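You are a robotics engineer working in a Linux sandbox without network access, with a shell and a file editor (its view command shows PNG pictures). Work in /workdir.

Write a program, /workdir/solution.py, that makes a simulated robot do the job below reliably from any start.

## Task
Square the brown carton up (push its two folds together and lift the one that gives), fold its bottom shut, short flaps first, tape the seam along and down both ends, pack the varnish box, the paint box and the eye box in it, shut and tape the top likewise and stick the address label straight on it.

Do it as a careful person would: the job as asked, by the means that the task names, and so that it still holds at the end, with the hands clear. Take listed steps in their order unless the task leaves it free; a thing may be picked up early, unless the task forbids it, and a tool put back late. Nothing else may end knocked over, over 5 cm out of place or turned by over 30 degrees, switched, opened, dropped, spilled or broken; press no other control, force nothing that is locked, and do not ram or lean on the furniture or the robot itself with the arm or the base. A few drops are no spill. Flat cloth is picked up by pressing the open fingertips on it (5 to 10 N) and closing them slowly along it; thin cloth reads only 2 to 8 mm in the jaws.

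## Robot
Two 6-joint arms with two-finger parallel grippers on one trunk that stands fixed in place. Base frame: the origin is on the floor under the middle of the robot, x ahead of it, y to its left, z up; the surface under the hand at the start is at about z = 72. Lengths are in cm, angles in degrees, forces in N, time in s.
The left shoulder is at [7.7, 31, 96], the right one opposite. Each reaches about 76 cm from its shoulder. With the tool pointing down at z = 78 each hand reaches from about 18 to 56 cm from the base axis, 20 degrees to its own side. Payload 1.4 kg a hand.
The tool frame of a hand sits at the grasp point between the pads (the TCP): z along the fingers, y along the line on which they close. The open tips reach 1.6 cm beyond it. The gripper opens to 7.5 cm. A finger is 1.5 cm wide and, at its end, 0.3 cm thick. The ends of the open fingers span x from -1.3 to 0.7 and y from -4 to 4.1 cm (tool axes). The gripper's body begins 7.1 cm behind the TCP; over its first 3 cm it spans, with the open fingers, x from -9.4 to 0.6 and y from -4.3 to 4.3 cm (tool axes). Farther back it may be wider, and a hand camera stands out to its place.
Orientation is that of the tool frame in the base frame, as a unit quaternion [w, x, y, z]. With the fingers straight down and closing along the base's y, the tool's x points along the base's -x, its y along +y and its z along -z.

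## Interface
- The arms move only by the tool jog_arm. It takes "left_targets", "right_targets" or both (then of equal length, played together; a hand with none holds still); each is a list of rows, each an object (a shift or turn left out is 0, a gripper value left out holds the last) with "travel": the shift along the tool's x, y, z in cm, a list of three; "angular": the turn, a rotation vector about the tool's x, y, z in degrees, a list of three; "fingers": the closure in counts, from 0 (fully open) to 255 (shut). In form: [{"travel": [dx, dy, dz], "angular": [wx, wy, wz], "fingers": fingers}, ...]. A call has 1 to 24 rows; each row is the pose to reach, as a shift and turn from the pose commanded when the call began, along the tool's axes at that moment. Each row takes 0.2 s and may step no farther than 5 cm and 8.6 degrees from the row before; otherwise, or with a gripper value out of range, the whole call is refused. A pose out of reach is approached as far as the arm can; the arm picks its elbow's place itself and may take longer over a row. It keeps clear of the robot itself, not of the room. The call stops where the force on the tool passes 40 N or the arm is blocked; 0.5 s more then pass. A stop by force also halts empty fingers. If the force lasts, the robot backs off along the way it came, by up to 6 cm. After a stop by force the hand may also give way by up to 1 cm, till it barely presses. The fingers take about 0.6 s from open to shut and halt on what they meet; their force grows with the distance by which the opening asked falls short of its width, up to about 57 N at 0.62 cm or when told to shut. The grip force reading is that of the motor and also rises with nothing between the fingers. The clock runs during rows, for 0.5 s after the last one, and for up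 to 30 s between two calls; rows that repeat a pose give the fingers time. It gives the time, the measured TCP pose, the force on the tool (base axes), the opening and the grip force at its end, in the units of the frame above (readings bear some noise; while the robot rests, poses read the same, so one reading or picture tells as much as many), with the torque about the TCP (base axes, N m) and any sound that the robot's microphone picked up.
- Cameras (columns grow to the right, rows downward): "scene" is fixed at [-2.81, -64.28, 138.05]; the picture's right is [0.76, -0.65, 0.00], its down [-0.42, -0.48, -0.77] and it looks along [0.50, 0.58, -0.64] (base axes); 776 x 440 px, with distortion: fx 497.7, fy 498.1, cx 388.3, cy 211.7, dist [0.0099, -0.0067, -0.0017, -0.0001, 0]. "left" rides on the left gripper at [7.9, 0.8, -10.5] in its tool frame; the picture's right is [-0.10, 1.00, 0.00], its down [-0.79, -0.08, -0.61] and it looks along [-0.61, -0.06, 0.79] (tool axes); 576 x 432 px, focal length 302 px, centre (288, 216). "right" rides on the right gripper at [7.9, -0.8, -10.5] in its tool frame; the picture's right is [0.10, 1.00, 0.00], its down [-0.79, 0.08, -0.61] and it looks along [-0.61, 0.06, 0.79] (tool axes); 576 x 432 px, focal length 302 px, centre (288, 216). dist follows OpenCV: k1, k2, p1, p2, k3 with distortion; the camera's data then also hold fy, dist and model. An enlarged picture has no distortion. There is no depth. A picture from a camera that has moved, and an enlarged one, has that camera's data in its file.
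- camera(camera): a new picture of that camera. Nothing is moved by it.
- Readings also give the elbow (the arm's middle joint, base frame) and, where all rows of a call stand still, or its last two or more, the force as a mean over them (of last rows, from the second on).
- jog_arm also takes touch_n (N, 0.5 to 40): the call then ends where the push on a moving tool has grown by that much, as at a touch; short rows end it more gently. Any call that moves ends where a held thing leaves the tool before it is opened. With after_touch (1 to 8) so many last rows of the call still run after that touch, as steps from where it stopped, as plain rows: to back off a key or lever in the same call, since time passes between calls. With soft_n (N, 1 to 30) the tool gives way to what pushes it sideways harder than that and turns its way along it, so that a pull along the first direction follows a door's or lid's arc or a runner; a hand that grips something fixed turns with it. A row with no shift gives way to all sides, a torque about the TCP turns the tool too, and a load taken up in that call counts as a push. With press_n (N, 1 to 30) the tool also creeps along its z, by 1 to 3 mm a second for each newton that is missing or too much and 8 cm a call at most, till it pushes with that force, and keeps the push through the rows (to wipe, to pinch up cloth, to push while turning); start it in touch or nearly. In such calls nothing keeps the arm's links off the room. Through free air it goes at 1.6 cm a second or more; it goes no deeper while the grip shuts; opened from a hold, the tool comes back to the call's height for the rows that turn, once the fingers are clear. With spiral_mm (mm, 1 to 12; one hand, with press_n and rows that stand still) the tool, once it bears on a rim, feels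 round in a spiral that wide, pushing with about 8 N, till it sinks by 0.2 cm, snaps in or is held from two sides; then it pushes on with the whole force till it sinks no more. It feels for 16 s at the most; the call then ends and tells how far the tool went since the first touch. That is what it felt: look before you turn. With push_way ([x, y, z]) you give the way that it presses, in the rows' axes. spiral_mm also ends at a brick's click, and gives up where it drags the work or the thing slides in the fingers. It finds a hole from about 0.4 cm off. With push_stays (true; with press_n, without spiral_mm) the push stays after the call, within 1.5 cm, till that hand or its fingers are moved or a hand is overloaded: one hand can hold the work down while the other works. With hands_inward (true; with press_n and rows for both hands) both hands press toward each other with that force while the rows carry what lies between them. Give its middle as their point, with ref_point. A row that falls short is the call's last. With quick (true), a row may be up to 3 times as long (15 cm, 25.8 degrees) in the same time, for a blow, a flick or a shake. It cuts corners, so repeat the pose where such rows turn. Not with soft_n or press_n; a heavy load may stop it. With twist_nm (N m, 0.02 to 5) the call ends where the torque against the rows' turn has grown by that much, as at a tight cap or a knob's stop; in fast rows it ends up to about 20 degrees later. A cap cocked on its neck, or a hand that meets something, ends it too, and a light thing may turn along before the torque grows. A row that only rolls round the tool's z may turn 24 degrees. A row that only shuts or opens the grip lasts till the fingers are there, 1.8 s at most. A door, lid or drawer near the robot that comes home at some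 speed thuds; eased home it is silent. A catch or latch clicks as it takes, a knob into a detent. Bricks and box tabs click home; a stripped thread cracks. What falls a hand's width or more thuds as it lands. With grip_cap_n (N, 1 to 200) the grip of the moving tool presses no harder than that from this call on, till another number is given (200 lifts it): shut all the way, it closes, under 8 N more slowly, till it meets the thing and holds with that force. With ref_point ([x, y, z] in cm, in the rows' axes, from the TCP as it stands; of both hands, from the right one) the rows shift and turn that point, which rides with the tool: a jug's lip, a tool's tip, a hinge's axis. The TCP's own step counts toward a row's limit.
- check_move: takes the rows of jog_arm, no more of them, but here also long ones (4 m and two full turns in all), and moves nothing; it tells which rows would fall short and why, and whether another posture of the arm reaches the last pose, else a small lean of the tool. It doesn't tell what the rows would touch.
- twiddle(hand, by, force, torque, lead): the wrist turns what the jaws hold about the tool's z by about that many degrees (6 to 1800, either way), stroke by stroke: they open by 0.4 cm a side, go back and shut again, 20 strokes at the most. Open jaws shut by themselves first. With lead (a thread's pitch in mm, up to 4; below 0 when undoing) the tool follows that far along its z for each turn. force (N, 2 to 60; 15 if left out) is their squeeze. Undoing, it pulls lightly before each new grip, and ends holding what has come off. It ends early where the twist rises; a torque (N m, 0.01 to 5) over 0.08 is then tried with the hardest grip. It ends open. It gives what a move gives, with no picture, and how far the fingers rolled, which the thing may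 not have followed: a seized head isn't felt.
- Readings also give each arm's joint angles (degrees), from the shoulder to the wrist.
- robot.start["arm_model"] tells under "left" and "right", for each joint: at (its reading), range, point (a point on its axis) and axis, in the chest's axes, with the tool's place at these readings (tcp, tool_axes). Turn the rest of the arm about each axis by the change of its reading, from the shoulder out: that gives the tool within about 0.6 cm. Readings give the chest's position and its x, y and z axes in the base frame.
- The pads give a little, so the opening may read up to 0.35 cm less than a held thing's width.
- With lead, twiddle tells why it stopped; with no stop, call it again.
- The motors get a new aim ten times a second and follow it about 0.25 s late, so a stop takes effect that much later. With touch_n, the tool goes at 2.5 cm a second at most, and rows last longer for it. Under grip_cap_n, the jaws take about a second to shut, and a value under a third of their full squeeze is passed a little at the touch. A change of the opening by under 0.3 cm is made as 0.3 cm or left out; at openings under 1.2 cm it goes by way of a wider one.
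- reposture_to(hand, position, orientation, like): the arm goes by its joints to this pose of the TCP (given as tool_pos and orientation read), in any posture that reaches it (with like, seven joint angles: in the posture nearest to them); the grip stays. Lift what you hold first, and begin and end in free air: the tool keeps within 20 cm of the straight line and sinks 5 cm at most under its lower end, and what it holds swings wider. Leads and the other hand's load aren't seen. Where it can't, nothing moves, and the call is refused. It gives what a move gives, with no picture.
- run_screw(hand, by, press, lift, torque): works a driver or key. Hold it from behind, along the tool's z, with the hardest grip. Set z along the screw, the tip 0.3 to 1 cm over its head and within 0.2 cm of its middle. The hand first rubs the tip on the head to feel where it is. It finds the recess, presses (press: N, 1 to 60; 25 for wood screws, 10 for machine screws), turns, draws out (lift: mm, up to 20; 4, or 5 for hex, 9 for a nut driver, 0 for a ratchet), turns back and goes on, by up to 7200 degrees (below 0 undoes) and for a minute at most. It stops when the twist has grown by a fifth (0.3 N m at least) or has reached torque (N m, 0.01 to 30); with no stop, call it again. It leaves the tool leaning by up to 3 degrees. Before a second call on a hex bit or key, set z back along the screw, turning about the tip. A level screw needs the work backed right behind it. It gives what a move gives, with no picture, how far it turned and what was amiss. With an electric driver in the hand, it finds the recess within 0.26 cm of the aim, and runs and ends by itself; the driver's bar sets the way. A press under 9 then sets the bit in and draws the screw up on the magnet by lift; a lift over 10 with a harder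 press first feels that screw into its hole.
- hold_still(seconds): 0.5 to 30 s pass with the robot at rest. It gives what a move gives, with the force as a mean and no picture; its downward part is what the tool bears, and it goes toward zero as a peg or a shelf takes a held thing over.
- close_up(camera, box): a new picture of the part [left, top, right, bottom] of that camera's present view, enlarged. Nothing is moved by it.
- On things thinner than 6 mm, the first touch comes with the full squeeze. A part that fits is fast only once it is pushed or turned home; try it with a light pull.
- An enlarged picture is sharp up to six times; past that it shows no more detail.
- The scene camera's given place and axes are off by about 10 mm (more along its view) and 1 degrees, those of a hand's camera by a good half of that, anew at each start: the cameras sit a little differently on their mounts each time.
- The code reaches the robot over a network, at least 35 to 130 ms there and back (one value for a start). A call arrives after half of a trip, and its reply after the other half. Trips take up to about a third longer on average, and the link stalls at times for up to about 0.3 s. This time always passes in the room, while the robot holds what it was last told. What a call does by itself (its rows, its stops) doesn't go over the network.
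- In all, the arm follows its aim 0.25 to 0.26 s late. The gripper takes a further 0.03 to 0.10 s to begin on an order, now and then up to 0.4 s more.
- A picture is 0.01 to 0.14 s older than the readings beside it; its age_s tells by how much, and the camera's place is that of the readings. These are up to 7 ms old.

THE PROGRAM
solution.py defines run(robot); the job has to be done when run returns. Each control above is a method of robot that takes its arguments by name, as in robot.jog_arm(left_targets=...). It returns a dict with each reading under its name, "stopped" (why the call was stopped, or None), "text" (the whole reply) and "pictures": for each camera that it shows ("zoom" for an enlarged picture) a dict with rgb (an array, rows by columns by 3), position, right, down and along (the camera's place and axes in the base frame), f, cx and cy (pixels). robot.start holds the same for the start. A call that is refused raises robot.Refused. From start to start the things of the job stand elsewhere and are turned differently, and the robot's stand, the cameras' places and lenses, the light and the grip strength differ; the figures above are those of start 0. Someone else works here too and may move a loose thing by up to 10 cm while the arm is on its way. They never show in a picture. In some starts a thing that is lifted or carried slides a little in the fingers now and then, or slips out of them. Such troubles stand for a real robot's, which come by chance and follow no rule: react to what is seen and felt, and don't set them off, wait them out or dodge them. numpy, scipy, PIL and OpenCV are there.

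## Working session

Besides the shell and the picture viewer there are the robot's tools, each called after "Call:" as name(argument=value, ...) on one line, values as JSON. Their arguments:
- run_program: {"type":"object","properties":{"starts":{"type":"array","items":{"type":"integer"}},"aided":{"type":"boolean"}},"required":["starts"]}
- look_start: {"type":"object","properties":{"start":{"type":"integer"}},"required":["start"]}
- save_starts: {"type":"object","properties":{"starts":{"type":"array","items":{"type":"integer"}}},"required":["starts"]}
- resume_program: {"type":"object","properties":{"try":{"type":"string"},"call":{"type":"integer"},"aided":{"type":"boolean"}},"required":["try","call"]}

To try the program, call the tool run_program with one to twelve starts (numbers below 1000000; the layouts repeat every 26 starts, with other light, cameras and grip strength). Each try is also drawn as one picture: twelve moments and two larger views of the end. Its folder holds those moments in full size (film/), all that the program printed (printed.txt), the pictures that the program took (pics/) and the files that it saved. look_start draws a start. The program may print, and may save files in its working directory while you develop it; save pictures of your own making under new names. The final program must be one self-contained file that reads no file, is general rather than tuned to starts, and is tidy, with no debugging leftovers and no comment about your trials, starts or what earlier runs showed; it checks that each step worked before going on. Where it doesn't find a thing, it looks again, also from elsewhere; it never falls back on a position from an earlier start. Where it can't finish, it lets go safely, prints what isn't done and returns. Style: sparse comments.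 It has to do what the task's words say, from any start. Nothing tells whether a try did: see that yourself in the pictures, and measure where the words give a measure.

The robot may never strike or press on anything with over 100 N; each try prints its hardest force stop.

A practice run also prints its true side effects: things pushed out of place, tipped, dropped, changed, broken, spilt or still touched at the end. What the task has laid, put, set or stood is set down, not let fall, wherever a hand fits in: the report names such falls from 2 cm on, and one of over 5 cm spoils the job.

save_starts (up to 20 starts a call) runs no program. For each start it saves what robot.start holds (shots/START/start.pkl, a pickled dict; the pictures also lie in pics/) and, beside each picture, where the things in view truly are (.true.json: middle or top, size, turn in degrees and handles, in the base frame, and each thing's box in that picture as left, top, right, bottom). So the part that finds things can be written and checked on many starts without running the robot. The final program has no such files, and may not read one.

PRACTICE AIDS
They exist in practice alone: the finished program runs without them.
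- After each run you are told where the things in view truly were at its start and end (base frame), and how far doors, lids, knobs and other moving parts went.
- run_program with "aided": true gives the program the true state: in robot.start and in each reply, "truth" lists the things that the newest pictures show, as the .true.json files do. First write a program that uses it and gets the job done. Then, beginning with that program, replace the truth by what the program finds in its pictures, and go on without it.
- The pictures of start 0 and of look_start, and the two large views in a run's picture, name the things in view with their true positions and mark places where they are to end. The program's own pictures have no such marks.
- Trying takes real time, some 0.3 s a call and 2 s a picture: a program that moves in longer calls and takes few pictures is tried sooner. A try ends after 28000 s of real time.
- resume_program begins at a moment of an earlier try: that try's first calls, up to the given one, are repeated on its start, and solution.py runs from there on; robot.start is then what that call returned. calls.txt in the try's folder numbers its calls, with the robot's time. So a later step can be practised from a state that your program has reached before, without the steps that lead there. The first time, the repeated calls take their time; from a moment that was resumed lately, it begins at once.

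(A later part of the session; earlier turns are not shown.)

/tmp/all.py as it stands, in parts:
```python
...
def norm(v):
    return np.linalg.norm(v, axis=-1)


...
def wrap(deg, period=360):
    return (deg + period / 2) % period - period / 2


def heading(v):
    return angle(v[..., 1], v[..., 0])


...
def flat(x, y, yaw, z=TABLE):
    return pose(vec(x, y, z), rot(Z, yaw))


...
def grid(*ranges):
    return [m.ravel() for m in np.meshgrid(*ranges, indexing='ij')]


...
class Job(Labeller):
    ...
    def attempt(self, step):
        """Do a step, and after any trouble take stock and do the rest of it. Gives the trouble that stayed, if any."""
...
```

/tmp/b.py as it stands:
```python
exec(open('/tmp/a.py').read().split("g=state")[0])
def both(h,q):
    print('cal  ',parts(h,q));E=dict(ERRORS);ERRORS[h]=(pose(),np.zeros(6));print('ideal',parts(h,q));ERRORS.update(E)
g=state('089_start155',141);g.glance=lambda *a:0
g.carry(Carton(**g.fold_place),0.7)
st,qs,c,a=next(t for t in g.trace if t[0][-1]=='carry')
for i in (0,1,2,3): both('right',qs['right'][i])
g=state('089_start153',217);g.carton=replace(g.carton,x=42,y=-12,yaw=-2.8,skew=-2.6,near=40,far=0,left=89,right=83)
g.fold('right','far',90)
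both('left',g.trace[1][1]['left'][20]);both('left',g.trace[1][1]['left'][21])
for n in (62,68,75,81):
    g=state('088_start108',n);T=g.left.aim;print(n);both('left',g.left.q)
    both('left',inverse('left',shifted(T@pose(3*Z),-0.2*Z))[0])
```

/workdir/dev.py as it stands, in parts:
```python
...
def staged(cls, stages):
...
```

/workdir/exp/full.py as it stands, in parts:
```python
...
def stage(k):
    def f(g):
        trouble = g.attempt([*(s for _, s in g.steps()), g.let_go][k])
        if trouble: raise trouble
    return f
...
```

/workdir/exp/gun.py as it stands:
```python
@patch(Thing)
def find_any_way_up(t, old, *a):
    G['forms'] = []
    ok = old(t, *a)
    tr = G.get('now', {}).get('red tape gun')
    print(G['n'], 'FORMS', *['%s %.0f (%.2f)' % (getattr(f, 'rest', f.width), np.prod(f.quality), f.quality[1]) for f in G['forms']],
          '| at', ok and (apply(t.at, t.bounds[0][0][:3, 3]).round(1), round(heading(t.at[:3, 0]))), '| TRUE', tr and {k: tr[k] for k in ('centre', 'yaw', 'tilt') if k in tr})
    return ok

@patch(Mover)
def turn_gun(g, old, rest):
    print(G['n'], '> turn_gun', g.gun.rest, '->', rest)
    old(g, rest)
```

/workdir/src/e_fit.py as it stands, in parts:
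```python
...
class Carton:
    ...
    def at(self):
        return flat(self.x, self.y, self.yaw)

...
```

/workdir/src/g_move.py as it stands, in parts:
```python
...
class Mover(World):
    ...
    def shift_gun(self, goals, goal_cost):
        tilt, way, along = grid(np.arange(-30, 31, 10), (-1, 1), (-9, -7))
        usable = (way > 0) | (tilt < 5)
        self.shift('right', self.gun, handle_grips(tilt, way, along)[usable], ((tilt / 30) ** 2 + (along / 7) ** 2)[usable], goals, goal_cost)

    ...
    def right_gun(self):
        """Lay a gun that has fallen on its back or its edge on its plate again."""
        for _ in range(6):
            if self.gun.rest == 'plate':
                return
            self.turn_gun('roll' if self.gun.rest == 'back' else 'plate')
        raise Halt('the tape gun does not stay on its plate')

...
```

```bash
cd /workdir && cat src/e_fit.py
```

```text
# ----------------------------------------------------------- model fitting

# Log red over green, log blue over green and log brightness, against the table's grey; then their spreads.
COLOURS = dict(card=(0.21, -0.33, -0.2, 0.06, 0.09, 0.5), purple=(0.22, 0.45, -0.1, 0.12, 0.2, 0.5), salmon=(0.38, -0.17, 0.05, 0.1, 0.07, 0.4),
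               teal=(-0.55, 0.03, -0.1, 0.22, 0.05, 0.5), red=(0.95, -0.15, -0.6, 0.2, 0.15, 0.5), orange=(0.45, -0.75, -0.4, 0.12, 0.2, 0.5),
               white=(0.02, -0.06, 0.5, 0.06, 0.08, 0.14), dark=(-0.04, 0.03, -1.1, 0.12, 0.12, 0.35), grey=(0, 0, -0.1, 0.06, 0.08, 0.25),
               wall=(0.07, -0.24, 0.35, 0.04, 0.08, 0.3), floor=(0.08, -0.38, -0.4, 0.04, 0.1, 0.4), green=(-0.19, -0.18, -0.1, 0.06, 0.07, 0.4),
               blue=(-0.28, 0.17, -0.1, 0.08, 0.06, 0.4), shade=(0.3, -0.55, -1.5, 0.06, 0.1, 0.45), rust=(0.45, -0.27, -0.55, 0.07, 0.07, 0.4))
LIGHT_INSIDE = np.float32((0.07, -0.2, -1))


def tones(rgb):
    L = np.log(rgb.astype(np.float32) + 6)
    return np.stack([L[..., 0] - L[..., 1], L[..., 2] - L[..., 1], L.mean(-1)], -1)


def table_grey(views):
    points = vec(*grid(np.arange(30, 64, 1.5), np.arange(-66, 36, 1.5), [TABLE]))
    seen = np.concatenate([values[ok] for values, ok in (v.sample(tones(v.rgb), points) for v in views)])
    grey = np.median(seen, 0) * Z
    for reach in (0.2, 0.12, 0.08):
        near = seen[norm((seen - grey) * (1, 1, 0.2)) < reach]
        grey = np.median(near, 0) if len(near) > 20 else grey
    return grey.astype(np.float32)


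def likeness(tone, colours, unsure=''):
    """From 1 where a pixel has one of the colours to -1 where it has another, but 0 for the unsure ones."""
    cost = {n: (((tone - np.float32(c[:3])) / np.float32(c[3:])) ** 2).sum(-1) for n, c in COLOURS.items()}
    own = np.min([cost.pop(n) for n in colours.split()], 0)
    rival = np.minimum(np.min(list(cost.values()), 0), 14)
    odds = np.clip((rival - own) / 4, -1, 1)
    for n in unsure.split():
        odds = np.where(cost[n] <= rival, np.maximum(odds, 0), odds)
    return odds


class Patch:
    """The part of a view round some points, at about `grain` cm a pixel, ready to score outlines against."""

    def __init__(self, view, points, colours, grain):
        px, depth = view.project(points)
        self.view, self.zoom = view, max(1, round(grain * view.f / max(np.median(depth), 10)))
        size = np.array(view.free.shape[::-1])
        self.low = np.clip(px.min(0) - 6, 0, size - 4 * self.zoom).astype(int)
        self.size = np.maximum((np.minimum(px.max(0) + 6, size) - self.low) // self.zoom, 4).astype(int)
        (u0, v0), (u1, v1) = self.low, self.low + self.size * self.zoom
        shrink = lambda image: cv2.resize(image[v0:v1, u0:u1].astype(np.float32), self.size, interpolation=cv2.INTER_AREA)
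        tone, free = tones(cv2.GaussianBlur(shrink(view.rgb), (0, 0), 0.6)), shrink(view.free & (view.screen > np.median(depth))) > 0.99
        self.cm = self.zoom * np.median(depth) / view.f
        self.odds = [(likeness(tone - view.grey, *c) * free).astype(np.float32) for c in colours]
        self.free, self.edges = free.astype(np.float32), []
        for axis in (0, 1):
            step = norm(np.diff(tone, axis=axis))
            step = step / (0.02 + cv2.GaussianBlur(step, (0, 0), 2.5))
            self.edges.append((step - cv2.GaussianBlur(step, (0, 0), 5) - 0.1) * (free[1:] & free[:-1] if axis == 0 else free[:, 1:] & free[:, :-1]))

    def drawn(self, faces, ranks):
        """Maps of face numbers for N sets of faces. Faces seen from behind come first, then those seen from outside."""
        px = ((self.view.project(faces)[0] - self.low + 0.5) / self.zoom - 0.5) * 16
        facing = np.sign((np.cross(faces[:, :, 1] - faces[:, :, 0], faces[:, :, 2] - faces[:, :, 1]) * (self.view.pose[:3, 3] - faces[:, :, 0])).sum(-1))
        for polygons, order in zip(np.clip(px, -1e6, 1e6).round().astype(np.int32), np.argsort(facing * ranks, 1).tolist()):
            ids = np.zeros(self.size[::-1], np.uint8)
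            for k in order:
                cv2.fillConvexPoly(ids, cv2.convexHull(polygons[k]), k + 1, cv2.LINE_8, 4)
            yield ids

    def score(self, parts):
        total = lambda image, mask: cv2.sumElems(cv2.copyTo(image, mask))[0]
        return sum(np.array([total(odds, ids) * self.cm ** 2 + 0.5 * self.cm * (total(self.edges[0], ids[1:] ^ ids[:-1]) + total(self.edges[1], ids[:, 1:] ^ ids[:, :-1]))
                             for ids in self.drawn(*part)]) for odds, part in zip(self.odds, parts))

    def areas(self, parts):
        """How many square cm of a model are in view, and the sum of their likeness."""
        masks = [next(self.drawn(*part)) > 0 for part in parts]
        return sum(vec(self.free[m].sum(), odds[m].sum()) for m, odds in zip(masks, self.odds)) * self.cm ** 2


def fit(views, model, colours, guess, spread, grains=(0.6, 0.15), tries=300, scan=()):
    """The parameters with which a model best matches the views, the area of it in view and its mean likeness there."""
    rng = np.random.default_rng(0)
    guess, spread = np.array(guess, float), np.array(spread, float)
    best, cloud = guess, guess + spread * rng.uniform(-2, 2, (tries, len(guess)))
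    for grain in grains:
        points = np.concatenate([faces.reshape(-1, 3) for faces, _ in model(cloud[:100])])
        points = np.concatenate([points + d for d in corners((-1, -1, -1), (1, 1, 1))])
        patches = [Patch(v, points, colours, grain) for v in views]

        def scores(P):
            parts = model(P)
            return sum(p.score(parts) for p in patches) - 0.5 * (((P - guess) / np.maximum(spread, 1e-9)) ** 2).sum(1)

        for turn in range(8):
            cloud = np.concatenate([cloud, [best, guess]])
            elite = cloud[np.argsort(-scores(cloud))[:14]]
            best = elite[0]
            if turn == 3:
                for k in scan:
                    row = np.tile(best, (41, 1))
                    row[1:, k] = guess[k] + spread[k] * np.linspace(-2, 2, 40)
                    moved = row[scores(row).argmax()] - best
                    best, elite = best + moved, elite + moved
            a, b = elite[rng.integers(0, 14, (2, 70))]
            cloud = elite[rng.integers(0, 3 + 4 * (turn < 2), 70)] + rng.uniform(0.2, 0.9, (70, 1)) * (a - b)
            cloud += rng.normal(size=cloud.shape) * np.minimum(spread, 6 * grain * 0.7 ** turn * steps(model, best)) * rng.uniform(0, 0.5, (70, 1))
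        cloud = best + rng.normal(size=cloud.shape) * np.minimum(spread, 0.7 * grain * steps(model, best))
    area, like = sum(p.areas(model(best[None])) for p in patches)
    return best, area, like / max(area, 1)


def steps(model, x):
    """For each parameter, the change that moves the model's outline by 1 cm."""
    moves = [norm(faces[:-1] - faces[-1]).max((1, 2)) for faces, _ in model(x + np.eye(len(x) + 1, len(x)) * 0.01)]
    return 0.01 / np.maximum(np.max(moves, 0), 1e-6)


def showing(views, point, count):
    """The views that show the surroundings of a point best."""
    around = point + corners((-3, -3, 0), (3, 3, 2))
    worth = [v.sample(v.free, around)[1].mean() ** 2 * v.f * (v.pose[2, 3] - point[2]) / norm(v.pose[:3, 3] - point) ** 2 for v in views]
    return [views[i] for i in np.argsort(worth)[::-1][:count] if worth[i] > 0]


def locate(views, colour, height, radius, ruled_out=()):
    """The places on the table where the views agree most on a colour, the likeliest first."""
    points = vec(*np.meshgrid(np.arange(10.0, 82), np.arange(-80.0, 55), indexing='ij'), TABLE + height)
    votes, seen = np.zeros((2,) + points.shape[:2])
    for v in views:
        tone, ok = v.sample(tones(v.rgb) - v.grey, points)
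        votes, seen = votes + ok * (likeness(tone, *colour) + 0.5), seen + ok
    votes = cv2.GaussianBlur(votes / (seen + 0.5) * (distance(points[:, :, None], 0, ruled_out) > 0), (0, 0), radius)
    peaks = (votes == cv2.dilate(votes, np.ones((4 * radius + 1,) * 2, np.uint8))) & (votes >= votes.max() - 0.6 * abs(votes.max()))
    return points[peaks][np.argsort(-votes[peaks])[:3]]


# ------------------------------------------------------------------ shapes

def placed(T, faces):
    return faces @ np.swapaxes(T[:, None, :3, :3], -1, -2) + T[:, None, None, :3, 3]


def cuboid(low, high):
    return corners(low, high)[np.array([(0, 1, 3, 2), (4, 6, 7, 5), (0, 4, 5, 1), (2, 3, 7, 6), (0, 2, 6, 4), (1, 5, 7, 3)])]


def tape_roll():
    """The tape on its way to the roller, the roll, and the roll's face."""
    around, across = np.arange(0, 360, 7.5), np.tile((0.6, 5.3), 24)
    ring = 3.4 + 5.45 * cos(around), 0.8 + 5.45 * sin(around)
    return np.array([vec(np.repeat((2.6, 14.1), 24), np.repeat((-4.6, -6.25), 24), across), vec(*ring, across), vec(*ring, 5.3)])


def bound(low, high):
    return pose((vec(*low) + high) / 2), vec(*high) - low


class Thing:
    """A rigid thing, in a frame on the table under it: coloured parts to know it by, and bounds to keep off."""

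    def __init__(self, name, low, high, parts=(), sign=None, yaws=None, bounds=None, **handling):
        self.name, self.low, self.high, self.sign, self.yaws = name, vec(*low), vec(*high), sign, yaws
        vars(self).update(handling)
        self.bounds = bounds or [bound(low, high)]
        self.faces, self.colours = [p[0] for p in parts], [p[1:] for p in parts]
        self.area = sum(max(cv2.contourArea(cv2.convexHull(face[:, :2].astype(np.float32))) for face in faces) for faces in self.faces)
        self.at = self.quality = self.taken_from = self.home = self.inside = None

    def model(self, frames):
        return lambda P: [(placed(frames(P), faces), 1 + np.arange(len(faces)) / 99) for faces in self.faces]

    def blocks(self):
        return [block(self.at @ T, size) for T, size in self.bounds]

    @property
    def outline(self):
        return apply(self.at, corners(self.low, self.high))

    def gaps(self, frames, blocks):
        """How far it would stand from the blocks in each of these frames."""
        outline = vec(*grid(*(np.linspace(a, b, math.ceil((b - a) / 2.5) + 1) for a, b in zip(self.low[:2], self.high[:2])), [self.high[2] / 2]))
        return distance(apply(frames[:, None], outline), 0, blocks)

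    def match(self, views, frames, guess, spread, least, share=0.4):
        P, area, like = fit(views, self.model(frames), self.colours, guess, spread)
        found = area > share * self.area and like > least
        if found:
            self.at, self.quality = frames(P[None])[0], (area, like)
        return found

    def find(self, views, others=(), lift=0.0, spot=None):
        """Look for it all over the table. True if it was found."""
        part, (x, y, height), radius = self.sign
        frames = lambda P: flat(P[:, 0], P[:, 1], P[:, 2], TABLE + P[:, 3]) @ pose(vec(-x, -y, 0))
        least = 0.2
        for spot in locate(views, self.colours[part], height, radius, others) if spot is None else [spot]:
            shown = showing(views, spot, 7)
            if shown and self.match(shown, frames, (*spot[:2], self.yaws[0], 0), (radius / 2, radius / 2, self.yaws[1] / 2, lift), least):
                least = self.quality[1]
        return least > 0.2

    def find_any_way_up(self, views, others, lift):
        """Like find, but a thing that has fallen may lie on another side."""
        if self.taken_from is None:
            return self.find(views, others, lift)
        forms = [make_box(self.name, on_edge) for on_edge in (False, True)] if self.name in BOXES else map(make_gun, GUN_RESTS)
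        found = [form for form in forms if form.find(views, others)]
        G['forms'] = found  # dev
        if found:
            vars(self).update(vars(max(found, key=lambda form: np.prod(form.quality))), taken_from=self.taken_from, home=self.home)
        return bool(found)

    def track(self, views):
        """Look for it near where it was."""
        last = self.at
        return self.match(views, lambda P: last @ flat(*P.T, 0), (0, 0, 0), (1.5, 1.5, 8), 0.25, 0.2)


BOXES = {'varnish box': ('purple', 10.5, 4.3, 4.3), 'paint box': ('salmon rust', 9, 5, 3.2), 'eye box': ('teal', 6.2, 4, 2.8)}


def make_box(name, on_edge=False):
    colour, length, width, height = BOXES[name]
    if on_edge:
        width, height = height, width
    low, high = vec(-length / 2, -width / 2, 0), vec(length / 2, width / 2, height)
    rods = [(vec(1.5 - length / 2, 0, height / 2), vec(length / 2 - 1.5, 0, height / 2), width / 2 + 0.3)]
    return Thing(name, low, high, [(cuboid(low, high), colour, 'white wall grey floor')], (0, (0, 0, height * 0.7), 2), (0, 90),
                 width=width, opening=width + 2.4, grip_height=max(2.6, height - 1.1), squeeze=10, weight=0.5, rods=rods, top=vec(0, (0, -1, 1), height))


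GUN_RODS = [(vec(3.4, 0.8, 2.9), vec(1.6, 0.4, 2.9), 2.9), (vec(-14.5, -1.7, 2.9), vec(-2.5, -1.7, 2.9), 1.9), (vec(8, -2.5, 2.9), vec(13, -4.5, 2.9), 2.6),
            *((vec(3.4 + 3 * cos(a), 0.8 + 3 * sin(a), 2.9), vec(3.4 + 3 * cos(a + 120), 0.8 + 3 * sin(a + 120), 2.9), 2.9) for a in (0, 120, 240))]
GUN_BOUNDS = [bound((-15.35, -3, 0), (-2, -0.5, 4.8)), bound((-2, -4.7, 0), (8.9, 6.25, 5.8)), bound((8, -6.25, 0), (15.35, -1, 5.8))]
HANDLE = cuboid((-15.35, -2.8, 1), (-2.5, -0.65, 4.7))
GUN_RESTS = dict(plate=(0, 0), roll=(-90, 21), back=(180, 0), blade=(90, 7))  # by what it lies on: its roll about its length, and its pitch


def resting(roll, pitch):
    """The pose in which the gun, turned so, touches the table."""
    T = pose(R=rot(Y, -pitch) @ rot(X, roll))
    hull = np.concatenate([HANDLE.reshape(-1, 3), tape_roll().reshape(-1, 3), corners((0, -3, 0), (6, 2, 5.8))])
    return shifted(T, -apply(T[..., None, :, :], hull)[..., 2:].min(-2) * Z)


def make_gun(rest='plate'):
    body, on_edge = resting(*GUN_RESTS[rest]), rest in ('roll', 'blade')
    bounds, hub = [(body @ T, size) for T, size in GUN_BOUNDS], apply(body, (3.4, 0.8, 2.9))
    outline = np.concatenate([apply(T, corners(-size / 2, size / 2)) for T, size in bounds])
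    parts = [(apply(body, HANDLE), 'red'), (apply(body, tape_roll()), 'orange', 'red shade' + ' grey dark wall floor card' * (rest != 'plate'))]
    return Thing('tape gun', outline.min(0) * (1, 1, 0), outline.max(0), parts, (1, hub, 4), (0, 180), bounds, rest=rest, width=3.7 if on_edge else 2.16,
                 opening=5.5 + 1.5 * on_edge, squeeze=200, weight=5.4, rods=carried(GUN_RODS, inv(body)), top=hub + vec((0, -2.4), 0, 5.4 if on_edge else 2.4))


def things():
    slope = pose(vec(-9.65, 0, 0), rot(Y, 26.8))
    found = [Thing('flat carton', (-12.55, -18.1, 0), (12.55, 18.1, 1.2), [(cuboid((-12.55, -18.1, 0), (12.55, 18.1, 1.05)), 'card')], (0, (0, 0, 1), 8), (0, 50)),
             Thing('leaflet', (-9.65, -21, 0), (9.65, 21, 26.5), [(apply(slope, cuboid((0, -21, 0), (0, 21, 29.7))[:1]), 'white', 'card wall orange shade')],
                   (0, (-3, 0, 13), 8), (0, 30), [(slope @ pose(vec(3, 0, 13)), (9, 43, 34))]),
             Thing('label feeder', (-8.3, -6, 0), (5.9, 6, 7.5), [(cuboid((-8.3, -3.8, 7.5), (3.1, 3.8, 7.5))[5:], 'white', 'grey dark'),
                                                                 (cuboid((-5, -6, 0), (5.9, 6, 7.3)), 'dark', 'white')], (1, (0, 0, 3), 4), (0, 50)),
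             make_gun(), *map(make_box, BOXES)]
    return {t.name: t for t in found}


def table_edges(views):
    """The x of the table's front edge and the y of its left one, by their wooden trim."""
    xs, ys = np.arange(10, 62, 0.5), np.arange(-60, 56, 0.5)
    points = vec(*np.meshgrid(xs, ys, indexing='ij'), TABLE)
    wood, seen = np.zeros((2, len(xs), len(ys)))
    for v in views:
        tone, ok = v.sample(tones(v.rgb) - v.grey, points)
        wood, seen = wood + ok * np.clip((tone[..., 0] - tone[..., 1]) / 0.6, 0, 1), seen + ok
    wood = wood / np.maximum(seen, 1)
    front = (wood[:-3] - wood[3:])[:66, ys < 25].mean(1).argmax()
    left = (wood[:, 3:] - wood[:, :-3])[front + 6:front + 40, ys[3:] > 20].mean(0).argmax()
    return xs[front] - 0.5, 21 + left / 2


def levelling(places):
    """The motion that brings the plane through the things' feet to the table's height."""
    middle = places.mean(0)
    A = np.concatenate([vec(1, *(places - middle)[:, :2].T), np.diag([0, 12, 12])])
    rise, by_x, by_y = np.linalg.lstsq(A, np.r_[places[:, 2] - TABLE, 0, 0, 0], rcond=None)[0]
    return pose(middle) @ motion(vec(0, 0, -rise, *np.degrees([-by_y, by_x, 0]))) @ pose(-middle)


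# Each wall's upper crease: its place from the middle of the tube, the way inward, and half its length.
HINGES = dict(near=(-7.7, 0, 5.1, 0, 10.5), far=(7.7, 0, 5.1, 180, 10.5), left=(0, 10.7, 4.7, -90, 7.5), right=(0, -10.7, 4.7, 90, 7.5))
FLAP = 7.5
MOST_FOLDED = dict(near=60, far=60, left=100, right=100)  # as they rest without tape
LANE = np.concatenate([vec(0, -10.9, np.arange(-4, -0.9)), vec(0, np.arange(-9.5, 10), 0.2), vec(0, 10.9, np.arange(-1, -4.1, -1))])
TAPED = 0.2


@dataclass(frozen=True)
class Carton:
    """The opened carton. It stands on its lower flaps, or lies with its upper flaps toward the robot. Flap angles count from open."""
    x: float
    y: float
    yaw: float
    skew: float = 0.0
    near: float = 0.0
    far: float = 0.0
    left: float = 0.0
    right: float = 0.0
    lower: float = 0.0
    lying: bool = False

    @property
    def at(self):
        return flat(self.x, self.y, self.yaw)

    @property
    def middle(self):
        if self.lying:
            return self.at @ pose(vec(0, 0, 0.35 + 7.5 * cos(self.skew)), rot(Y, -90))
        return self.at @ pose(vec(0, 0, 5.3 if self.lower else 12.6))

    @property
    def closed(self):
        return replace(self, **dict.fromkeys(HINGES, 90))

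    @property
    def rim(self):
        return self.middle @ pose(5.1 * Z)

    @property
    def outline(self):
        return np.concatenate([apply(T, corners(-half, half)) for name in HINGES for T, half, _ in self.panels(name)])

    def hinge(self, name):
        """A frame on a flap's crease, with x inward and z along the open flap."""
        x, y, z, inward, _ = HINGES[name]
        return self.middle @ flat(x * cos(self.skew), y + x * sin(self.skew), inward + self.skew * (x == 0), z)

    def panels(self, name):
        """A wall and its two flaps, each as the frame of its middle, its half sizes and its rank in the drawing order."""
        H, (_, _, z, _, half) = self.hinge(name), HINGES[name]
        rank = 1 + (name not in HANDS)
        return [(H @ pose(-z * Z), vec(0, half + 0.3, z), 3),
                (H @ spin(Y, getattr(self, name)) @ pose(FLAP / 2 * Z), vec(0, half - 0.4, FLAP / 2), rank),
                (H @ pose(-2 * z * Z) @ spin(Y, -self.lower) @ pose(-FLAP / 2 * Z), vec(0, half - 0.4, FLAP / 2), rank)]

    def blocks(self, flaps=HINGES):
        return [block(T, 2 * half + 0.4 * X) for name in HINGES for k, (T, half, _) in enumerate(self.panels(name)) if k != 1 or name in flaps]

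    def flap_blocks(self, but):
        return [block(T, 2 * half + 0.4 * X) for T, half, _ in (self.panels(name)[1] for name in HINGES if name != but)]

    def fitted(self, views, spreads):
        """The carton with these of its numbers fitted to the views, its mean likeness there and its area in view."""
        quad = np.array([(0, -1, -1), (0, -1, 1), (0, 1, 1), (0, 1, -1)])
        varied = lambda values: replace(self, **{n: np.minimum(v, MOST_FOLDED.get(n, np.inf)) for n, v in zip(spreads, values)})

        def model(P):
            panels = [p for name in HINGES for p in varied(P.T).panels(name)]
            return [(np.stack([apply(T[:, None], quad * half - 0.15 * X) for T, half, _ in panels], 1), np.array([rank + k / 99 for k, (_, _, rank) in enumerate(panels)]))]

        P, area, like = fit(views, model, [('card shade', 'orange white purple teal')], [getattr(self, n) for n in spreads], list(spreads.values()), (0.7, 0.35, 0.18),
                            scan=[k for k, n in enumerate(spreads) if n in HINGES])
        return varied(P), like, area

    def tape_shown(self, views):
        """For each spot of the tape's lane, by how much it is more orange than the card beside it; zero if unseen."""
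        normals = np.where(LANE[:, 2:] > 0, Z, np.sign(LANE) * Y) @ self.rim[:3, :3].T
        points = apply(self.rim, LANE[:, None, None] + vec(np.array([(-1.6, -1, 1, 1.6), (-4.2, -3.4, 3.4, 4.2)]), 0, 0))
        contrast, seen = np.zeros((2, len(LANE)))
        for view in views:
            tone, ok = view.sample(cv2.GaussianBlur(tones(view.rgb) - view.grey, (0, 0), 1), points)
            worth = (ok.sum(2) > 1).all(1) * np.maximum((unit(view.pose[:3, 3] - points[:, 0, 0]) * normals).sum(1) - 0.15, 0) ** 2
            on, beside = np.ma.median(np.ma.array(tone[..., 0] - tone[..., 1], mask=~ok), 2).filled(0).T
            orange = (likeness(tone[:, 0], 'orange', 'card shade') * ok[:, 0]).sum(1) > 0
            contrast, seen = contrast + worth * (on - beside) * orange, seen + worth
        return contrast / np.maximum(seen, 1e-6)
```

```bash
cd /workdir && cat dev.py && cat tools/b.py && cat tools/sim.py && cat tools/checks.py && cat /tmp/t.py
```

```text
# ---- development only
import pickle, time, traceback, dataclasses
np.set_printoptions(precision=2, suppress=True, linewidth=190)
DRY = globals().get("DRY", False)
G = dict(n=0, truth={}, gauge=pose(), mem={}, clock=0)


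def print(*a):
    with open('out.txt', 'a') as f:
        f.write(' '.join(str(x) for x in a) + '\n')


def patch(cls):
    def deco(f):
        old = getattr(cls, f.__name__)
        setattr(cls, f.__name__, lambda s, *a, **k: f(s, old, *a, **k))
    return deco


def state_of(g):
    arms = {h: {k: (v.name if k == 'held' and v else v) for k, v in vars(a).items()} for h, a in g.arms.items()}
    plain = {k: v for k, v in vars(g).items() if k in ('mounts', 'greys', 'edge', 'side', 'fold_place', 'pinched', 'label_at', 'overhead', 'sealed', 'surveyed')}
    return dict(G={k: G[k] for k in ('n', 'gauge', 'mem', 'clock')}, errors=dict(ERRORS), arms=arms, plain=plain, things={n: t.at for n, t in g.things.items()},
                extra={n: {k: getattr(t, k) for k in ('home', 'taken_from', 'inside', 'rest') if hasattr(t, k)} for n, t in g.things.items()}, carton=g.carton and dataclasses.asdict(g.carton))


def restore(g, st):
    g.side = 35; g.surveyed = True
    G.update(st['G']); ERRORS.update(st['errors']); vars(g).update(st['plain'])
    for h, a in st['arms'].items():
        vars(g.arms[h]).update(a, held=g.things.get(a['held']))
    vars(g.gun).update(vars(make_gun(st['extra']['tape gun'].get('rest', 'plate'))))
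    for n, at in st['things'].items():
        g.things[n].at = at
        vars(g.things[n]).update(st.get('extra', {}).get(n, {}))
    g.carton = st['carton'] and Carton(**st['carton'])


def note(g, cam=None, stage=None):
    if DRY:
        return
    r = {k: v for k, v in G['last'].items() if k not in ('pictures', 'text')} if cam else {}
    pics = {c: {k: v for k, v in p.items() if k != 'rgb'} for c, p in G['last'].get('pictures', {}).items()} if cam else {}
    with open('log.pkl', 'ab') as f:
        pickle.dump(dict(state_of(g), n=G['n'], r=r, pics=pics, cam=cam, stage=stage), f)


@patch(Rig)
def call(g, old, name, **k):
    r = G['last'] = old(g, name, **k)
    G['n'] += 1
    G['clock'] = r.get('clock', G['clock'])
    if r.get('truth'):
        G['now'] = {t['name'].replace('brown carton ', ''): t for t in r['truth']}
        G['truth'].update(G['now'])
    short = [v for k, v in r.items() if 'out of reach' in k]
    if r.get('stopped') or short:
        print('STOP', G['n'], (r['stopped'] or short[0])[:130], [f.name for f in traceback.extract_stack() if f.name not in ('<lambda>', 'call', 'follow')][-4:])
    if name in ('camera', 'close_up'):
        note(g, k['camera'])
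    return r


_best = best_path
_fit = fit


def fit(*a, **k):
    G['fit'] = _fit(*a, **k)
    return G['fit']


def best_path(paths, *a, **k):
    i, score = _best(paths, *a, **k)
    if paths and score > (12 if DRY else 12) and traceback.extract_stack()[-2].name != 'plan_peeling':
        print('  score %.0f' % score, list(paths), [f.name for f in traceback.extract_stack() if f.name not in ('<lambda>', 'choose', 'best_path')][-2:],
              *[int(inverse(h, p[i])[1].min()) for h, p in paths.items()], *[clearance(h, inverse(h, p[i])[0], *a[1:5]).round(1) for h, p in paths.items()],
              *['z', next(iter(paths.values()))[i][0, :3, 2], 'x', next(iter(paths.values()))[i][0, :3, 0]] * DRY)
    return i, score


@patch(Rig)
def travel(g, old, hand, *a, **k):
    try:
        old(g, hand, *a, **k)
    finally:
        if G.get('lack', 0) > 0.8:
            print('  lack %.1f' % G['lack'], hand, [f.name for f in traceback.extract_stack() if f.name not in ('<lambda>', 'travel')][-3:])


def show(g, tag='', hands=HANDS):
    for h in hands:
        a = g.arms[h]
        print('   ', G['n'], tag, h[0], a.tip, 'err', a.tip - apply(a.aim, a.point), 'gap', a.gap)


def true_frames():
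    T, o = G['truth'], {}
    for n, k, d in (('leaflet', 'leaflet', 90), ('label feeder', 'address label', 90), ('tape gun', 'red tape gun', 0), *[(b, b, 0) for b in BOXES]):
        if k in T:
            o[n] = flat(*T[k]['centre'][:2], T[k]['yaw'] + d) @ pose(vec(2.6 * (n == 'label feeder'), 0, 0))
    if 'inside' in T:
        o['flat carton'] = flat(*T['inside']['top'][:2], T['inside']['yaw'] + 90) @ pose(vec(4.5, -7.5, 0))
    return o


def true_carton():
    """Text on the carton's true state, in the program's frame."""
    t = G.get('now', {})
    th = next((t[k]['now'] for k in ('right wall', 'left wall') if k in t), 180 - t['back wall']['now'] if 'back wall' in t else 90)
    d, n = vec(0, -cos(th), sin(th)) * 15, vec(0, sin(th), cos(th)) * 0.175
    mid = dict(front=vec(0, 0, 0.175), left=vec(0, 10.5, 0.35) + d / 2 + n, right=vec(0, -10.5, 0.35) + d / 2 - n, back=vec(0, 0, 0.525) + d)
    P = [(vec(-4.5, 0, 7.8), t['inside']['top'])] if 'inside' in t else []
    for w, m in mid.items():
        k = 'brown carton' if w == 'front' else w + ' wall'
        if k in t:
            P.append((m, t[k]['centre']))
        for e, s in (('bottom', -1), ('top', 1)):
            if f'{w} {e} flap' in t:
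                P.append((m + X * s * (5.1 if w in ('front', 'back') else 4.7), t[f'{w} {e} flap']['pivot']))
    if len(P) < 3:
        return None, 'unseen'
    A, B = np.array([p[0] for p in P]), np.array([p[1] for p in P], float)
    R = Rotation.align_vectors(B - B.mean(0), A - A.mean(0))[0].as_matrix()
    K = G['gauge'] @ pose(B.mean(0) - R @ A.mean(0), R)
    C = apply(K, d / 2 + 0.35 * Z)
    return pose(C, K[:3, :3]), '(%.1f %.1f z%.1f) yaw %.1f skew %.1f up %.2f ' % (*C, heading(K[:3, 1]) - 90, th - 90, K[2, 0]) + ' '.join(sorted(
        '%s%s=%.0f' % (n.split()[-2][0].upper(), n[0], v['now']) for n, v in t.items() if 'flap' in n and abs(v['now']) > 2.5))


def tell(g, tag, cam='scene'):
    """A picture for the truth's sake."""
    if not DRY and G['truth']:
        g.call('camera', camera=cam)
        print('   ', G['n'], tag, true_carton()[1])


def text(c):
    return '(%.1f %.1f) yaw %.1f skew %.1f n%.0f f%.0f l%.0f r%.0f' % (c.x, c.y, c.yaw, c.skew, c.near, c.far, c.left, c.right)


@patch(Carton)
def fitted(c, old, *a, **k):
    if DRY:
        return c, 1, 999
    t0 = time.process_time()
    new, like, area = old(c, *a, **k)
    print(G['n'], 'SEEN', text(new), 'like %.2f/%.0f' % (like, area * like), '| TRUE', true_carton()[1] if G['truth'] else '')
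    return new, like, area


@patch(Thing)
def match(t, old, *a, **k):
    if DRY:
        if t.name in BOXES and t.at is None:
            t.at = G['g'].carton.at @ G['goal']
        return t.at is not None
    ok = old(t, *a, **k)
    t_quality = G['fit'][1:]
    true = true_frames().get(t.name)
    if not G['mem'].get('surveyed'):
        G['mem'].setdefault('q', []).append('%s%s%.2f' % (t.name[:2], '+-'[not ok], t_quality[1]))
        return ok
    err = '' if true is None or not ok else inv(G['gauge'] @ true) @ t.at
    print(G['n'], 'seen', t.name, ok, np.round(t_quality, 2), '' if isinstance(err, str) else 'err %.1f %.1f yaw %.1f' % (*err[:2, 3], wrap(heading(err[:3, 0]), 180)))
    return ok


@patch(World)
def survey(g, old):
    old(g)
    G['mem']['surveyed'] = True
    true = true_frames()
    names = [n for n in true if n != 'leaflet']
    if names:
        A, B = np.array([true[n][:3, 3] for n in names]), np.array([g.things[n].at[:3, 3] for n in names])
        a, b = A - A.mean(0), B - B.mean(0)
        R = rot(Z, angle(np.cross(a, b)[:, 2].sum(), (a * b).sum()))
        G['gauge'] = pose(B.mean(0) - R @ A.mean(0), R)
    print(*G['mem'].get('q', []))
    print('edge', g.edge, g.side, *['%s(%.0f,%.0f,%.0f)' % (n[:4], *t.at[:2, 3], heading(t.at[:3, 0])) +
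                            ('e%.1f' % apart(G['gauge'] @ true[n], t.at)[0] if n in true else '') for n, t in g.things.items()])


for _cls, _name in [(Mover, 'carry'), (Mover, 'pick'), (Mover, 'release'), (Mover, 'slide'), (Folder, 'open_flat'), (Folder, 'fold'), (Folder, 'trap_short_flaps'), (World, 'search')]:
    def _wrap(old=getattr(_cls, _name), name=_name):
        def f(g, *a, **k):
            print(G['n'], '>', name, *[text(x) if isinstance(x, Carton) else x.name if isinstance(x, Thing) else x[:2, 3].round(1) if np.shape(x) == (4, 4) else x
                                      for x in a if np.ndim(x) == 0 or np.shape(x) == (4, 4)])
            return old(g, *a, **k)
        return f
    setattr(_cls, _name, _wrap())


@patch(Folder)
def plan_fold(g, old, *a, **k):
    track, flank = old(g, *a, **k)
    if len(a) > 5:
        print('  flank %.0f' % flank, apply(inv(g.carton.rim), apply(track(0), END)), track(0)[:3, 2], clearance('left', inverse('left', np.array([track(0), track(50)]))[0], 0, a[5]))
    return track, flank


def staged(cls, stages):
    def run(robot):
        if STATE and 'scene' not in robot.start.get('pictures', {}):
            robot.start['pictures'] = dict(scene=dict(position=(0, 60, 138)))
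        g = G['g'] = cls(robot)
        G['truth'] = {t['name'].replace('brown carton ', ''): t for t in robot.start.get('truth') or []}
        first = 0
        if STATE:
            st = pickle.loads(bytes.fromhex(STATE))
            restore(g, st)
            first = [n for n, _ in stages].index(st['stage'])
        try:
            for name, step in stages[first:]:
                print('==', name, 'call', G['n'], 't', G['clock'])
                note(g, stage=name)
                step(g)
            print('== end call', G['n'], 't', G['clock'])
            note(g, stage='end')
        except Exception as e:
            print('HALT' if isinstance(e, Halt) else 'CRASH', repr(e), [(f.name, f.lineno) for f in traceback.extract_tb(e.__traceback__) if f.name not in ('<lambda>', 'f')][1:])
    return run
import sys,pickle,glob
# usage: b.py exp.py [try stage [as-stage]]
st=''
if len(sys.argv)>2:
    d=glob.glob(f'/workdir/runs/{sys.argv[2]}*')[0]
    f=open(d+'/log.pkl','rb')
    while True:
        e=pickle.load(f)
        if e['stage']==sys.argv[3] or str(e['n'])==sys.argv[3]: break
    e['stage']=sys.argv[-1]
    st=pickle.dumps(e).hex();print(d.split('/')[-1],'call',e['n'])
src=''.join(open(f).read() for f in sorted(glob.glob('/workdir/src/*.py')))+f"\nSTATE='{st}'\n"+open('/workdir/dev.py').read()
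for p in sys.argv[1].split(','): src+='\n'+open('/workdir/'+p).read()
open('/workdir/solution.py','w').write(src)
compile(src,'s','exec')
"""from sim import *: g = state(RUN, n) gives a Job restored at a logged call, whose hands go exactly to their aims. g.trace lists (call, rows by hand)."""
import os;os.environ['OMP_NUM_THREADS']=os.environ['OPENBLAS_NUM_THREADS']='1'
import sys;sys.path.insert(0,'/workdir/tools')
from ns import *
class Sim(Job):
    def call(self,name,**a):
        for arm in self.arms.values(): arm.angles=arm.q
        return dict(stopped=None,text='')
    def follow(self,paths,gaps=None,**k):
        import traceback
        qs={h:np.array([self.arms[h].q]+[inverse(h,T)[0] for T,_ in p]) for h,p in paths.items()}
        self.trace.append(([f.name for f in traceback.extract_stack()][1:-1],qs,self.carton,{h:(a.q,a.gap,a.load) for h,a in self.arms.items()}))
        for h,x in (gaps or {}).items(): self.arms[h].gap=max(x,self.arms[h].held.width if self.arms[h].held else 0)
        return super().follow(paths,gaps,**k)
def state(run,n):
    st=[e for e in log(run) if e['n']<=n][-1]
    g=Sim(types.SimpleNamespace(start=pickle.load(open('/workdir/shots/0/start.pkl','rb')),Refused=Exception));g.trace=[]
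    ERRORS.update(st['errors']);vars(g).update(st['plain'])
    for h,a in st['arms'].items(): vars(g.arms[h]).update(a,held=g.things.get(a['held']))
    for k,at in st['things'].items(): g.things[k].at=at;vars(g.things[k]).update(st['extra'][k])
    g.carton=st['carton'] and Carton(**st['carton']);g.overhead=vec(*json.load(open(glob.glob(glob.glob(f'/workdir/runs/{run}*')[0]+'/pics/000_scene.json')[0]))['position'])
    return g
G=dict(mem={});sys.modules['ns'].G=G
"""checks.py TRY [start]: the program's pictures of both taped ends, of the packed boxes and of the label."""
import sys,glob,cv2,numpy as np,re,os
def groups(d):
    P=sorted((int(os.path.basename(f).split('_')[0]),os.path.basename(f).split('_')[1][:-4],f) for f in glob.glob(d+'/pics/*.png'))
    G=[]
    for p in P:
        if G and p[0]==G[-1][-1][0]+1: G[-1].append(p)
        else: G.append([p])
    return G
def ends(d):
    G=groups(d)
    return [(a[0],b[0]) for a,b in zip(G,G[1:]) if len(a)==len(b)==1 and (a[0][1],b[0][1])==('left','right') and a[0][0]>100]
if __name__=='__main__':
    for d in sorted(glob.glob(f'/workdir/runs/{sys.argv[1]}_*')):
        print(d[-3:],[(a[0],b[0]) for a,b in ends(d)],[g[0][0] for g in groups(d) if len(g)==1 and g[0][1]=='right' and g[0][0]>100])
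    def tile(ims,cols,f):
        ims+=[ims[0]*0]*(-len(ims)%cols);cv2.imwrite(f,np.concatenate([np.concatenate(ims[i:i+cols],1) for i in range(0,len(ims),cols)]))
    def tag(im,d): cv2.putText(im,d.split('start')[-1],(4,18),0,.6,(0,0,255),2);return im
    D=sorted(glob.glob(f'/workdir/runs/{sys.argv[1]}_*'));A,B=[],[]
    for d in D:
        E,G=ends(d),groups(d)
        if len(E)<2: continue
        lone=[g[0] for g in G if len(g)==1 and g[0][1]=='right' and g[0][0]>100 and g[0] not in [e[1] for e in E]]
        if not lone: continue
        before=[e for e in E if e[0][0]<lone[-1][0]][-1]
        A.append(tag(np.concatenate([cv2.resize(cv2.imread(p[2])[:290,110:470],(200,161),interpolation=cv2.INTER_AREA) for p in (*before,*E[-1])],1),d))
        lab=[g[0] for g in G if [p[1] for p in g]==['right','scene'] and g[0][0]>E[-1][1][0]]
        lab=lab[1] if len(lab)>1 else lone[-1]
        im=(255*(cv2.imread(lone[-1][2])/255.)**0.7).astype(np.uint8)
        B.append(tag(np.concatenate([cv2.resize(i[:330,90:490],(240,198),interpolation=cv2.INTER_AREA) for i in (im,cv2.imread(lab[2]))],1),d))
    tile(A,2,'/tmp/m.png');tile(B,3,'/tmp/m2.png')
from sim import *
for r in GUN_RESTS:
    t=make_gun(r);print(r,resting(*GUN_RESTS[r])[:3,3],t.low,t.high,round(t.area),t.top[0])
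class S(Sim):
    def still_there(s,*a): return True
    def examine(s,t): return True
    def grip(s,h,gap,*a,**k): s.arms[h].gap=max(gap,s.gun.width);return True
for run,n in (('095_start186',600),('095_start202',600)):
  for a,b in (('plate','roll'),('back','roll'),('roll','plate'),('blade','plate'),('roll','back'),('plate','blade')):
    out=[]
    for yaw in range(0,360,45):
        g=state(run,n);g.__class__=S;g.carton=replace(g.carton,x=46,y=-19,yaw=43)
        for h in HANDS: g.arms[h].q=g.arms[h].angles=g.arms[h].sent=REST
        vars(g.gun).update(vars(make_gun(a)));g.gun.at=flat(46,-54,yaw)
        t0=time.time()
        try:
            g.turn_gun(b);q=g.trace[-3][1]['right'][-1];T=forward('right',q)
            out.append('(%.0f,%.0f,%.0f z%.1f c%.1f%s)'%(*g.gun.at[:2,3],heading(g.gun.at[:3,0]),T[2,3]-72,clearance('right',q,5.5,[]),' slid'*any('slide' in t[0] for t in g.trace)))
        except Halt as e: out.append('HALT')
    print(a,b,*out,'%.0fs'%(time.time()-t0))
  break
```

```bash
cd /workdir && cat > exp/cycle.py <<'E'
def spoil(rest):
    return lambda g: g.turn_gun(rest)
def head(g):
    for _ in range(2):
        if abs(wrap(heading(g.gun.at[:3, 0]) - 130)) < 30: return
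        goals = flat(*grid(np.arange(g.edge + 12, 56, 2), np.arange(-60, -43, 2), np.arange(0, 360, 10)))
        g.shift_gun(goals, (wrap(heading(goals[:, :3, 0]) - 130) / 15) ** 2 + (norm(goals[:, :2, 3] - (44, -52)) / 8) ** 2)
def tried(f):
    def h(g):
        trouble = g.attempt(lambda: f(g))
        if trouble: raise trouble
    return h
run = staged(Job, [('survey', stage(0)), ('head', tried(head)), ('a', spoil('roll')), ('b', spoil('back')), ('right', tried(lambda g: g.right_gun())), ('gun', stage(8)), ('clear', stage(9))])
E
python3 tools/b.py exp/full.py,exp/gun.py,exp/cycle.py && cat src/i_tape.py
```

```text
# ------------------------------------------------------------------ taping

ROLLER = vec(14.1, -5, 2.9)
LEG = 6.0  # how far down an end wall the roller goes
STEADYING = 11  # N; a fingertip that presses much harder digs into the card


def upright(y, z, slope):
    """The gun in the frame of the carton's rim: its roller's middle at (y, z), its handle rising ahead at the slope."""
    return tip_at(vec(0, y, z), axes(-X, vec(0, -cos(slope), -sin(slope))), ROLLER)


STROKE = np.array([upright(*p) for p in ((-14.5, 1, 95), (-14.5, -LEG, 95), (-2, 1.5, 95), (3, 1.5, 77), (7, 1.5, 62), (9.2, 1.5, 60), (12.8, 1.2, 44),
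                                         (12.2, -LEG, 44), (12.4, -LEG, 64), (17, 3, 64))])
USUAL_GRIP = handle_grips(25, 1, -7)


class Taper(Folder):
    def stroke_grips(self):
        tilt, along = grid(np.arange(15, 31, 2.5), np.arange(-9, -5.9))
        return handle_grips(tilt, 1, along), ((tilt - 24) / 8) ** 2 + ((along + 6.5) / 2) ** 2

    def sense_grip(self):
        """See along the seam how the gun has turned and slid in the fingers."""
        arm, gun = self.right, self.gun
        self.go('left', self.gaze('left', apply(arm.at @ inv(arm.grip), (7, -2, 2.9)), self.obstacles() + self.other('left'), 25, 36, self.carton.yaw + 90), 7.5)
        arm.load = []
        frames = lambda P: arm.at @ pose(vec(P[:, 0], 0, P[:, 1]), rot(Y, P[:, 2])) @ inv(arm.grip)
        views = [self.picture(c) for c in ('left', 'scene')]
        found = gun.match(views, frames, (0, 0, 0), (0.6, 0.6, 5), 0.4)
        arm.take(gun, inv(gun.at) @ arm.at if found else arm.grip)
        arm.point, gun.at = apply(inv(arm.grip), ROLLER), None
        self.glance(views)

    def hold_shut(self):
        """Press both long flaps down with the left fingers, which close along the flaps' arcs so as not to drag the carton."""
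        arm, rim = self.left, self.carton.rim
        lean, way, roll = grid(np.arange(20, 61, 5), np.arange(-10, 11, 10), (90, 270))
        Rs = rot(Z, way) @ rot(X, -lean) @ DOWN @ rot(Z, roll)
        paths = np.stack([rim @ tip_at(vec(0, 6.5, z), Rs) for z in (9, 4.5, 0.4)], 1)
        i = self.choose('left', paths, ((lean - 45) / 10) ** 2 + (way / 8) ** 2, 7.5, self.clutter(), self.carton.blocks(()))
        arm.point = TIP
        self.go('left', paths[i, 0], 7.5)
        c = self.carton.fitted([self.picture(k) for k in ('left', 'scene')], dict(x=0.5, y=0.5, yaw=2, near=5, far=5))[0]
        at = lambda z: {'left': c.rim @ tip_at(vec(np.interp(z, (3, 5.5), (0, 3.5 * (sin(c.near) - sin(c.far)))), 6.5, z), Rs[i])}
        height = lambda: apply(inv(rim), arm.tip)[2]
        self.line(at(6.5), step=0.8, rest=1)
        for z in np.arange(6, 0.4, -0.5):
            self.line(at(z), gaps={'left': np.interp(height(), (3.4, 4.5, 5.8), (3.2, 4.7, 7.5))}, grip_cap_n=200)
            if arm.gap < 3.5:
                break
        self.line(at(0.4), {'left': -8 * Z}, step=0.6)
        self.line(at(0.4), {'left': -15 * Z}, rest=1)
        seen = c.closed.fitted([self.picture(k) for k in ('left', 'scene')], dict(x=1.5, y=1.5, yaw=4))[0]
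        if not -0.6 < height() < 0.9 or norm(vec(*apart(seen.at, c.at)) / (1.8, 7)) > 1:
            self.line(at(0.4))
            self.line(at(9), step=1.2)
            raise Halt('a long flap has stayed up')
        self.carton = seen

    def plan_steadying(self):
        """Poses above and on the far flap, beside the tape's lane."""
        Rs = leanings(np.arange(16, 73, 8), 20, 30)
        i, y = grid(np.arange(len(Rs)), (-5, -2, 1, 4, 7))
        paths = np.stack([tip_at(apply(self.carton.rim, vec(5.6, y, z)), Rs[i], END) for z in (5.3, 0.3)], 1)
        heel = (FLANK @ np.swapaxes(Rs, 1, 2))[..., 2].min(1)
        cost = (3 * np.maximum(1 - heel, 0)) ** 2 + 2 * Rs[:, 2, 2] + 2 + (9 * np.maximum(np.abs(Rs[:, 2, 1]) - 0.55, 0)) ** 2
        arm, stroke = self.right, self.carton.rim @ STROKE[2:] @ self.right.grip
        avoid = swept('right', stroke, arm.gap, arm.load) + [(T, half, radius + 4) for T, half, radius in swept('right', stroke[3:], arm.gap)]
        return paths[self.choose('left', paths, cost[i] + (y / 6) ** 2, 0, self.clutter() + avoid, self.carton.blocks(), 1.5)]

    def stroke(self):
        """Roll the tape up the right end, along the seam and down the left end, and cut it there."""
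        arm, rim = self.right, self.carton.rim
        Q, trim = rim[:3, :3], np.zeros(3)

        def roll(y, z, slope, along=0.0, up=0.0, free=(1, 1, 1), step=0.6, rest=0):
            if not self.line({'right': shifted(rim @ upright(y, z, slope) @ arm.grip, Q @ trim)}, {'right': Q @ vec(0, along, up)}, step, 4, rest):
                raise Halt('the tape gun was stopped')
            miss = vec(0, y, z) - apply(inv(rim), arm.tip)
            trim[:] = np.clip(trim + 0.7 * vec(*free) * miss, -4, 4)
            G['mem'].setdefault('roll', []).append((y, z, *miss, *trim))  # dev
            return miss

        on_wall, on_top = (1, 0, 1), (1, 1, 0)
        above, down = self.plan_steadying()
        roll(-14.5, -LEG, 95, step=1.5)
        roll(-13.2, -LEG, 95, rest=1)
        roll(-12.2, -LEG, 95, 5.5, free=on_wall, rest=1)
        for z in (-LEG, -3.3, -0.8):
            roll(-12.2, z, 95, 5.5, 0.5, on_wall)
        roll(-12.2, 0, 95, 1, free=X)
        for z in (2.4, 3.2, 4):
            roll(-11.8, z, 95, 0.5, free=on_wall)
            if roll(-9.6, z, 95, 0.5, free=on_wall)[1] < 0.3:
                break
        for y in (-9.2, -7, -4.5, -2):
            if max(roll(y, 1.5, 95, 0.8, -8, on_top)[1:]) > 1.9:
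                raise Halt('the roller does not run along the top')
        self.line({'left': shifted(self.left.aim, Q @ vec(0, 2, 3))}, step=1.2)
        self.left.point = END
        self.travel('left', above, self.obstacles(), 0)
        self.line({'left': down}, {'left': -STEADYING * Z}, step=GENTLE)
        for y, slope in ((0.5, 86), (3, 77), (5.2, 68), (7, 62), (8.3, 60), (9.2, 60)):
            roll(y, 1.5, slope, 0.8, -8, on_top)
        roll(9.2, 1.5, 60, 0, -1, on_top)
        for depth in (-1.2, -2.3, -3.2):
            roll(10.5, 2, 44)
            for out in (0, 1.2, 2.4, 3.6):
                roll(12.8 + out, 1.2, 44)
                if roll(12.6 + out, depth, 44, free=on_top, rest=1)[2] > -1.3:
                    break
            else:
                raise Halt('the roller does not get over the end')
            before = trim.copy()
            self.line({'left': down}, {'left': Q @ vec(0, 3, -STEADYING)})
            if all(roll(12.2 + out, z, 44, -push, -0.5 * (z < depth), on_wall)[1] < 3 for z, push in ((depth, 2.5), (depth, 5.5), (-3.7, 5.5), (-LEG, 5.5))):
                break
            trim[:] = before
            self.line({'left': down}, {'left': -STEADYING * Z})
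        else:
            raise Halt('the roller does not stay on the end')
        roll(12.4 + out, -LEG + 0.5, 64, -4, free=on_wall)
        self.line({'left': down}, {'left': -STEADYING * Z})
        roll(16 + out, -LEG + 1, 64)
        roll(17 + out, 3, 64, step=1.5)
        self.lift_off('left')

    def lay_tape(self):
        self.ready_gun()
        grips, cost = self.stroke_grips()
        self.park('left')
        self.pick('right', self.gun, grips, cost, self.carton.rim @ STROKE @ grips[:, None])
        self.travel('right', self.carton.rim @ STROKE[0] @ self.right.grip, self.obstacles(), pace=0.6)
        self.sense_grip()
        self.hold_shut()
        self.stroke()
        self.park('left')
        self.put('right', self.gun.taken_from)

    def bare_spots(self):
        """The spots along the seam and down both ends that show no tape."""
        views = []
        for h in HANDS:
            self.park(OTHER[h])
            self.go(h, self.gaze(h, apply(self.carton.rim, 8 * SIDE[h] * Y), self.obstacles(), 45, 28, self.carton.yaw + 90 * SIDE[h]), 7.5)
            views.append(self.picture(h))
        return LANE[self.carton.tape_shown(views) < TAPED]

    def move_to(self, place, zone=()):
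        """Bring the carton to one of its places, and clear the way for that."""
        if norm(vec(*apart(self.carton.at, flat(**place))) / (3, 7)) > 1:
            self.clear([block(blend(self.carton.at, flat(**place), t), (20, 34, 20)) for t in (0, 0.5, 1)] + list(zone))
            self.carry(replace(self.carton, **place))
            self.look(*HINGES)

    def tape(self):
        rim = inv(self.carton.at) @ self.carton.rim
        keys, load = rim @ STROKE @ USUAL_GRIP, carried(GUN_RODS, USUAL_GRIP)
        x, y, yaw = grid(np.arange(max(38.0, self.edge + 10), 51), np.arange(-24.0, -9), np.arange(35.0, 51, 2))
        off_seam = apply(inv(flat(x, y, yaw)), SHOULDER['left'])[:, 0]
        cost = ((x - 46) / 3) ** 2 + ((y + 19) / 4) ** 2 + ((yaw - 43) / 6) ** 2 + np.maximum(3.5 - off_seam, 0) ** 2
        place = self.station(x, y, yaw, cost, 16, dict(right=keys), load)
        print('  tape place', *place.values())  # dev
        self.move_to(place, swept('right', flat(**place) @ keys, 2, load))
        self.lay_tape()

    def seal(self):
        """Shut and tape the upper flaps, again if any of the seam shows bare."""
        self.sealed = False
        for turn in range(4):
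            if self.carton != self.carton.closed:
                self.shut(self.fold_place)
            else:
                self.move_to(self.fold_place)
                if len(self.bare_spots()) == 0:
                    break
            if turn < 3:
                self.tape()
                self.look(*HINGES)
        else:
            if self.carton != self.carton.closed:
                raise Halt('the tape does not hold the flaps')
            print('The tape may not cover the whole seam.')
        self.sealed = True

    def return_gun(self):
        home = self.gun.home
        for _ in range(3):
            self.right_gun()
            if home is None or norm(vec(*apart(self.gun.at, home)) / (2.5, 12)) < 1:
                return
            dx, dy, turn = grid((-1, 0, 1), (-1, 0, 1), (-6, 0, 6))
            self.shift_gun(home @ flat(dx, dy, turn, 0), norm(vec(dx, dy, turn / 6)))
            self.still_there('right', self.gun)
        raise Halt('the tape gun is not back in its place')
```

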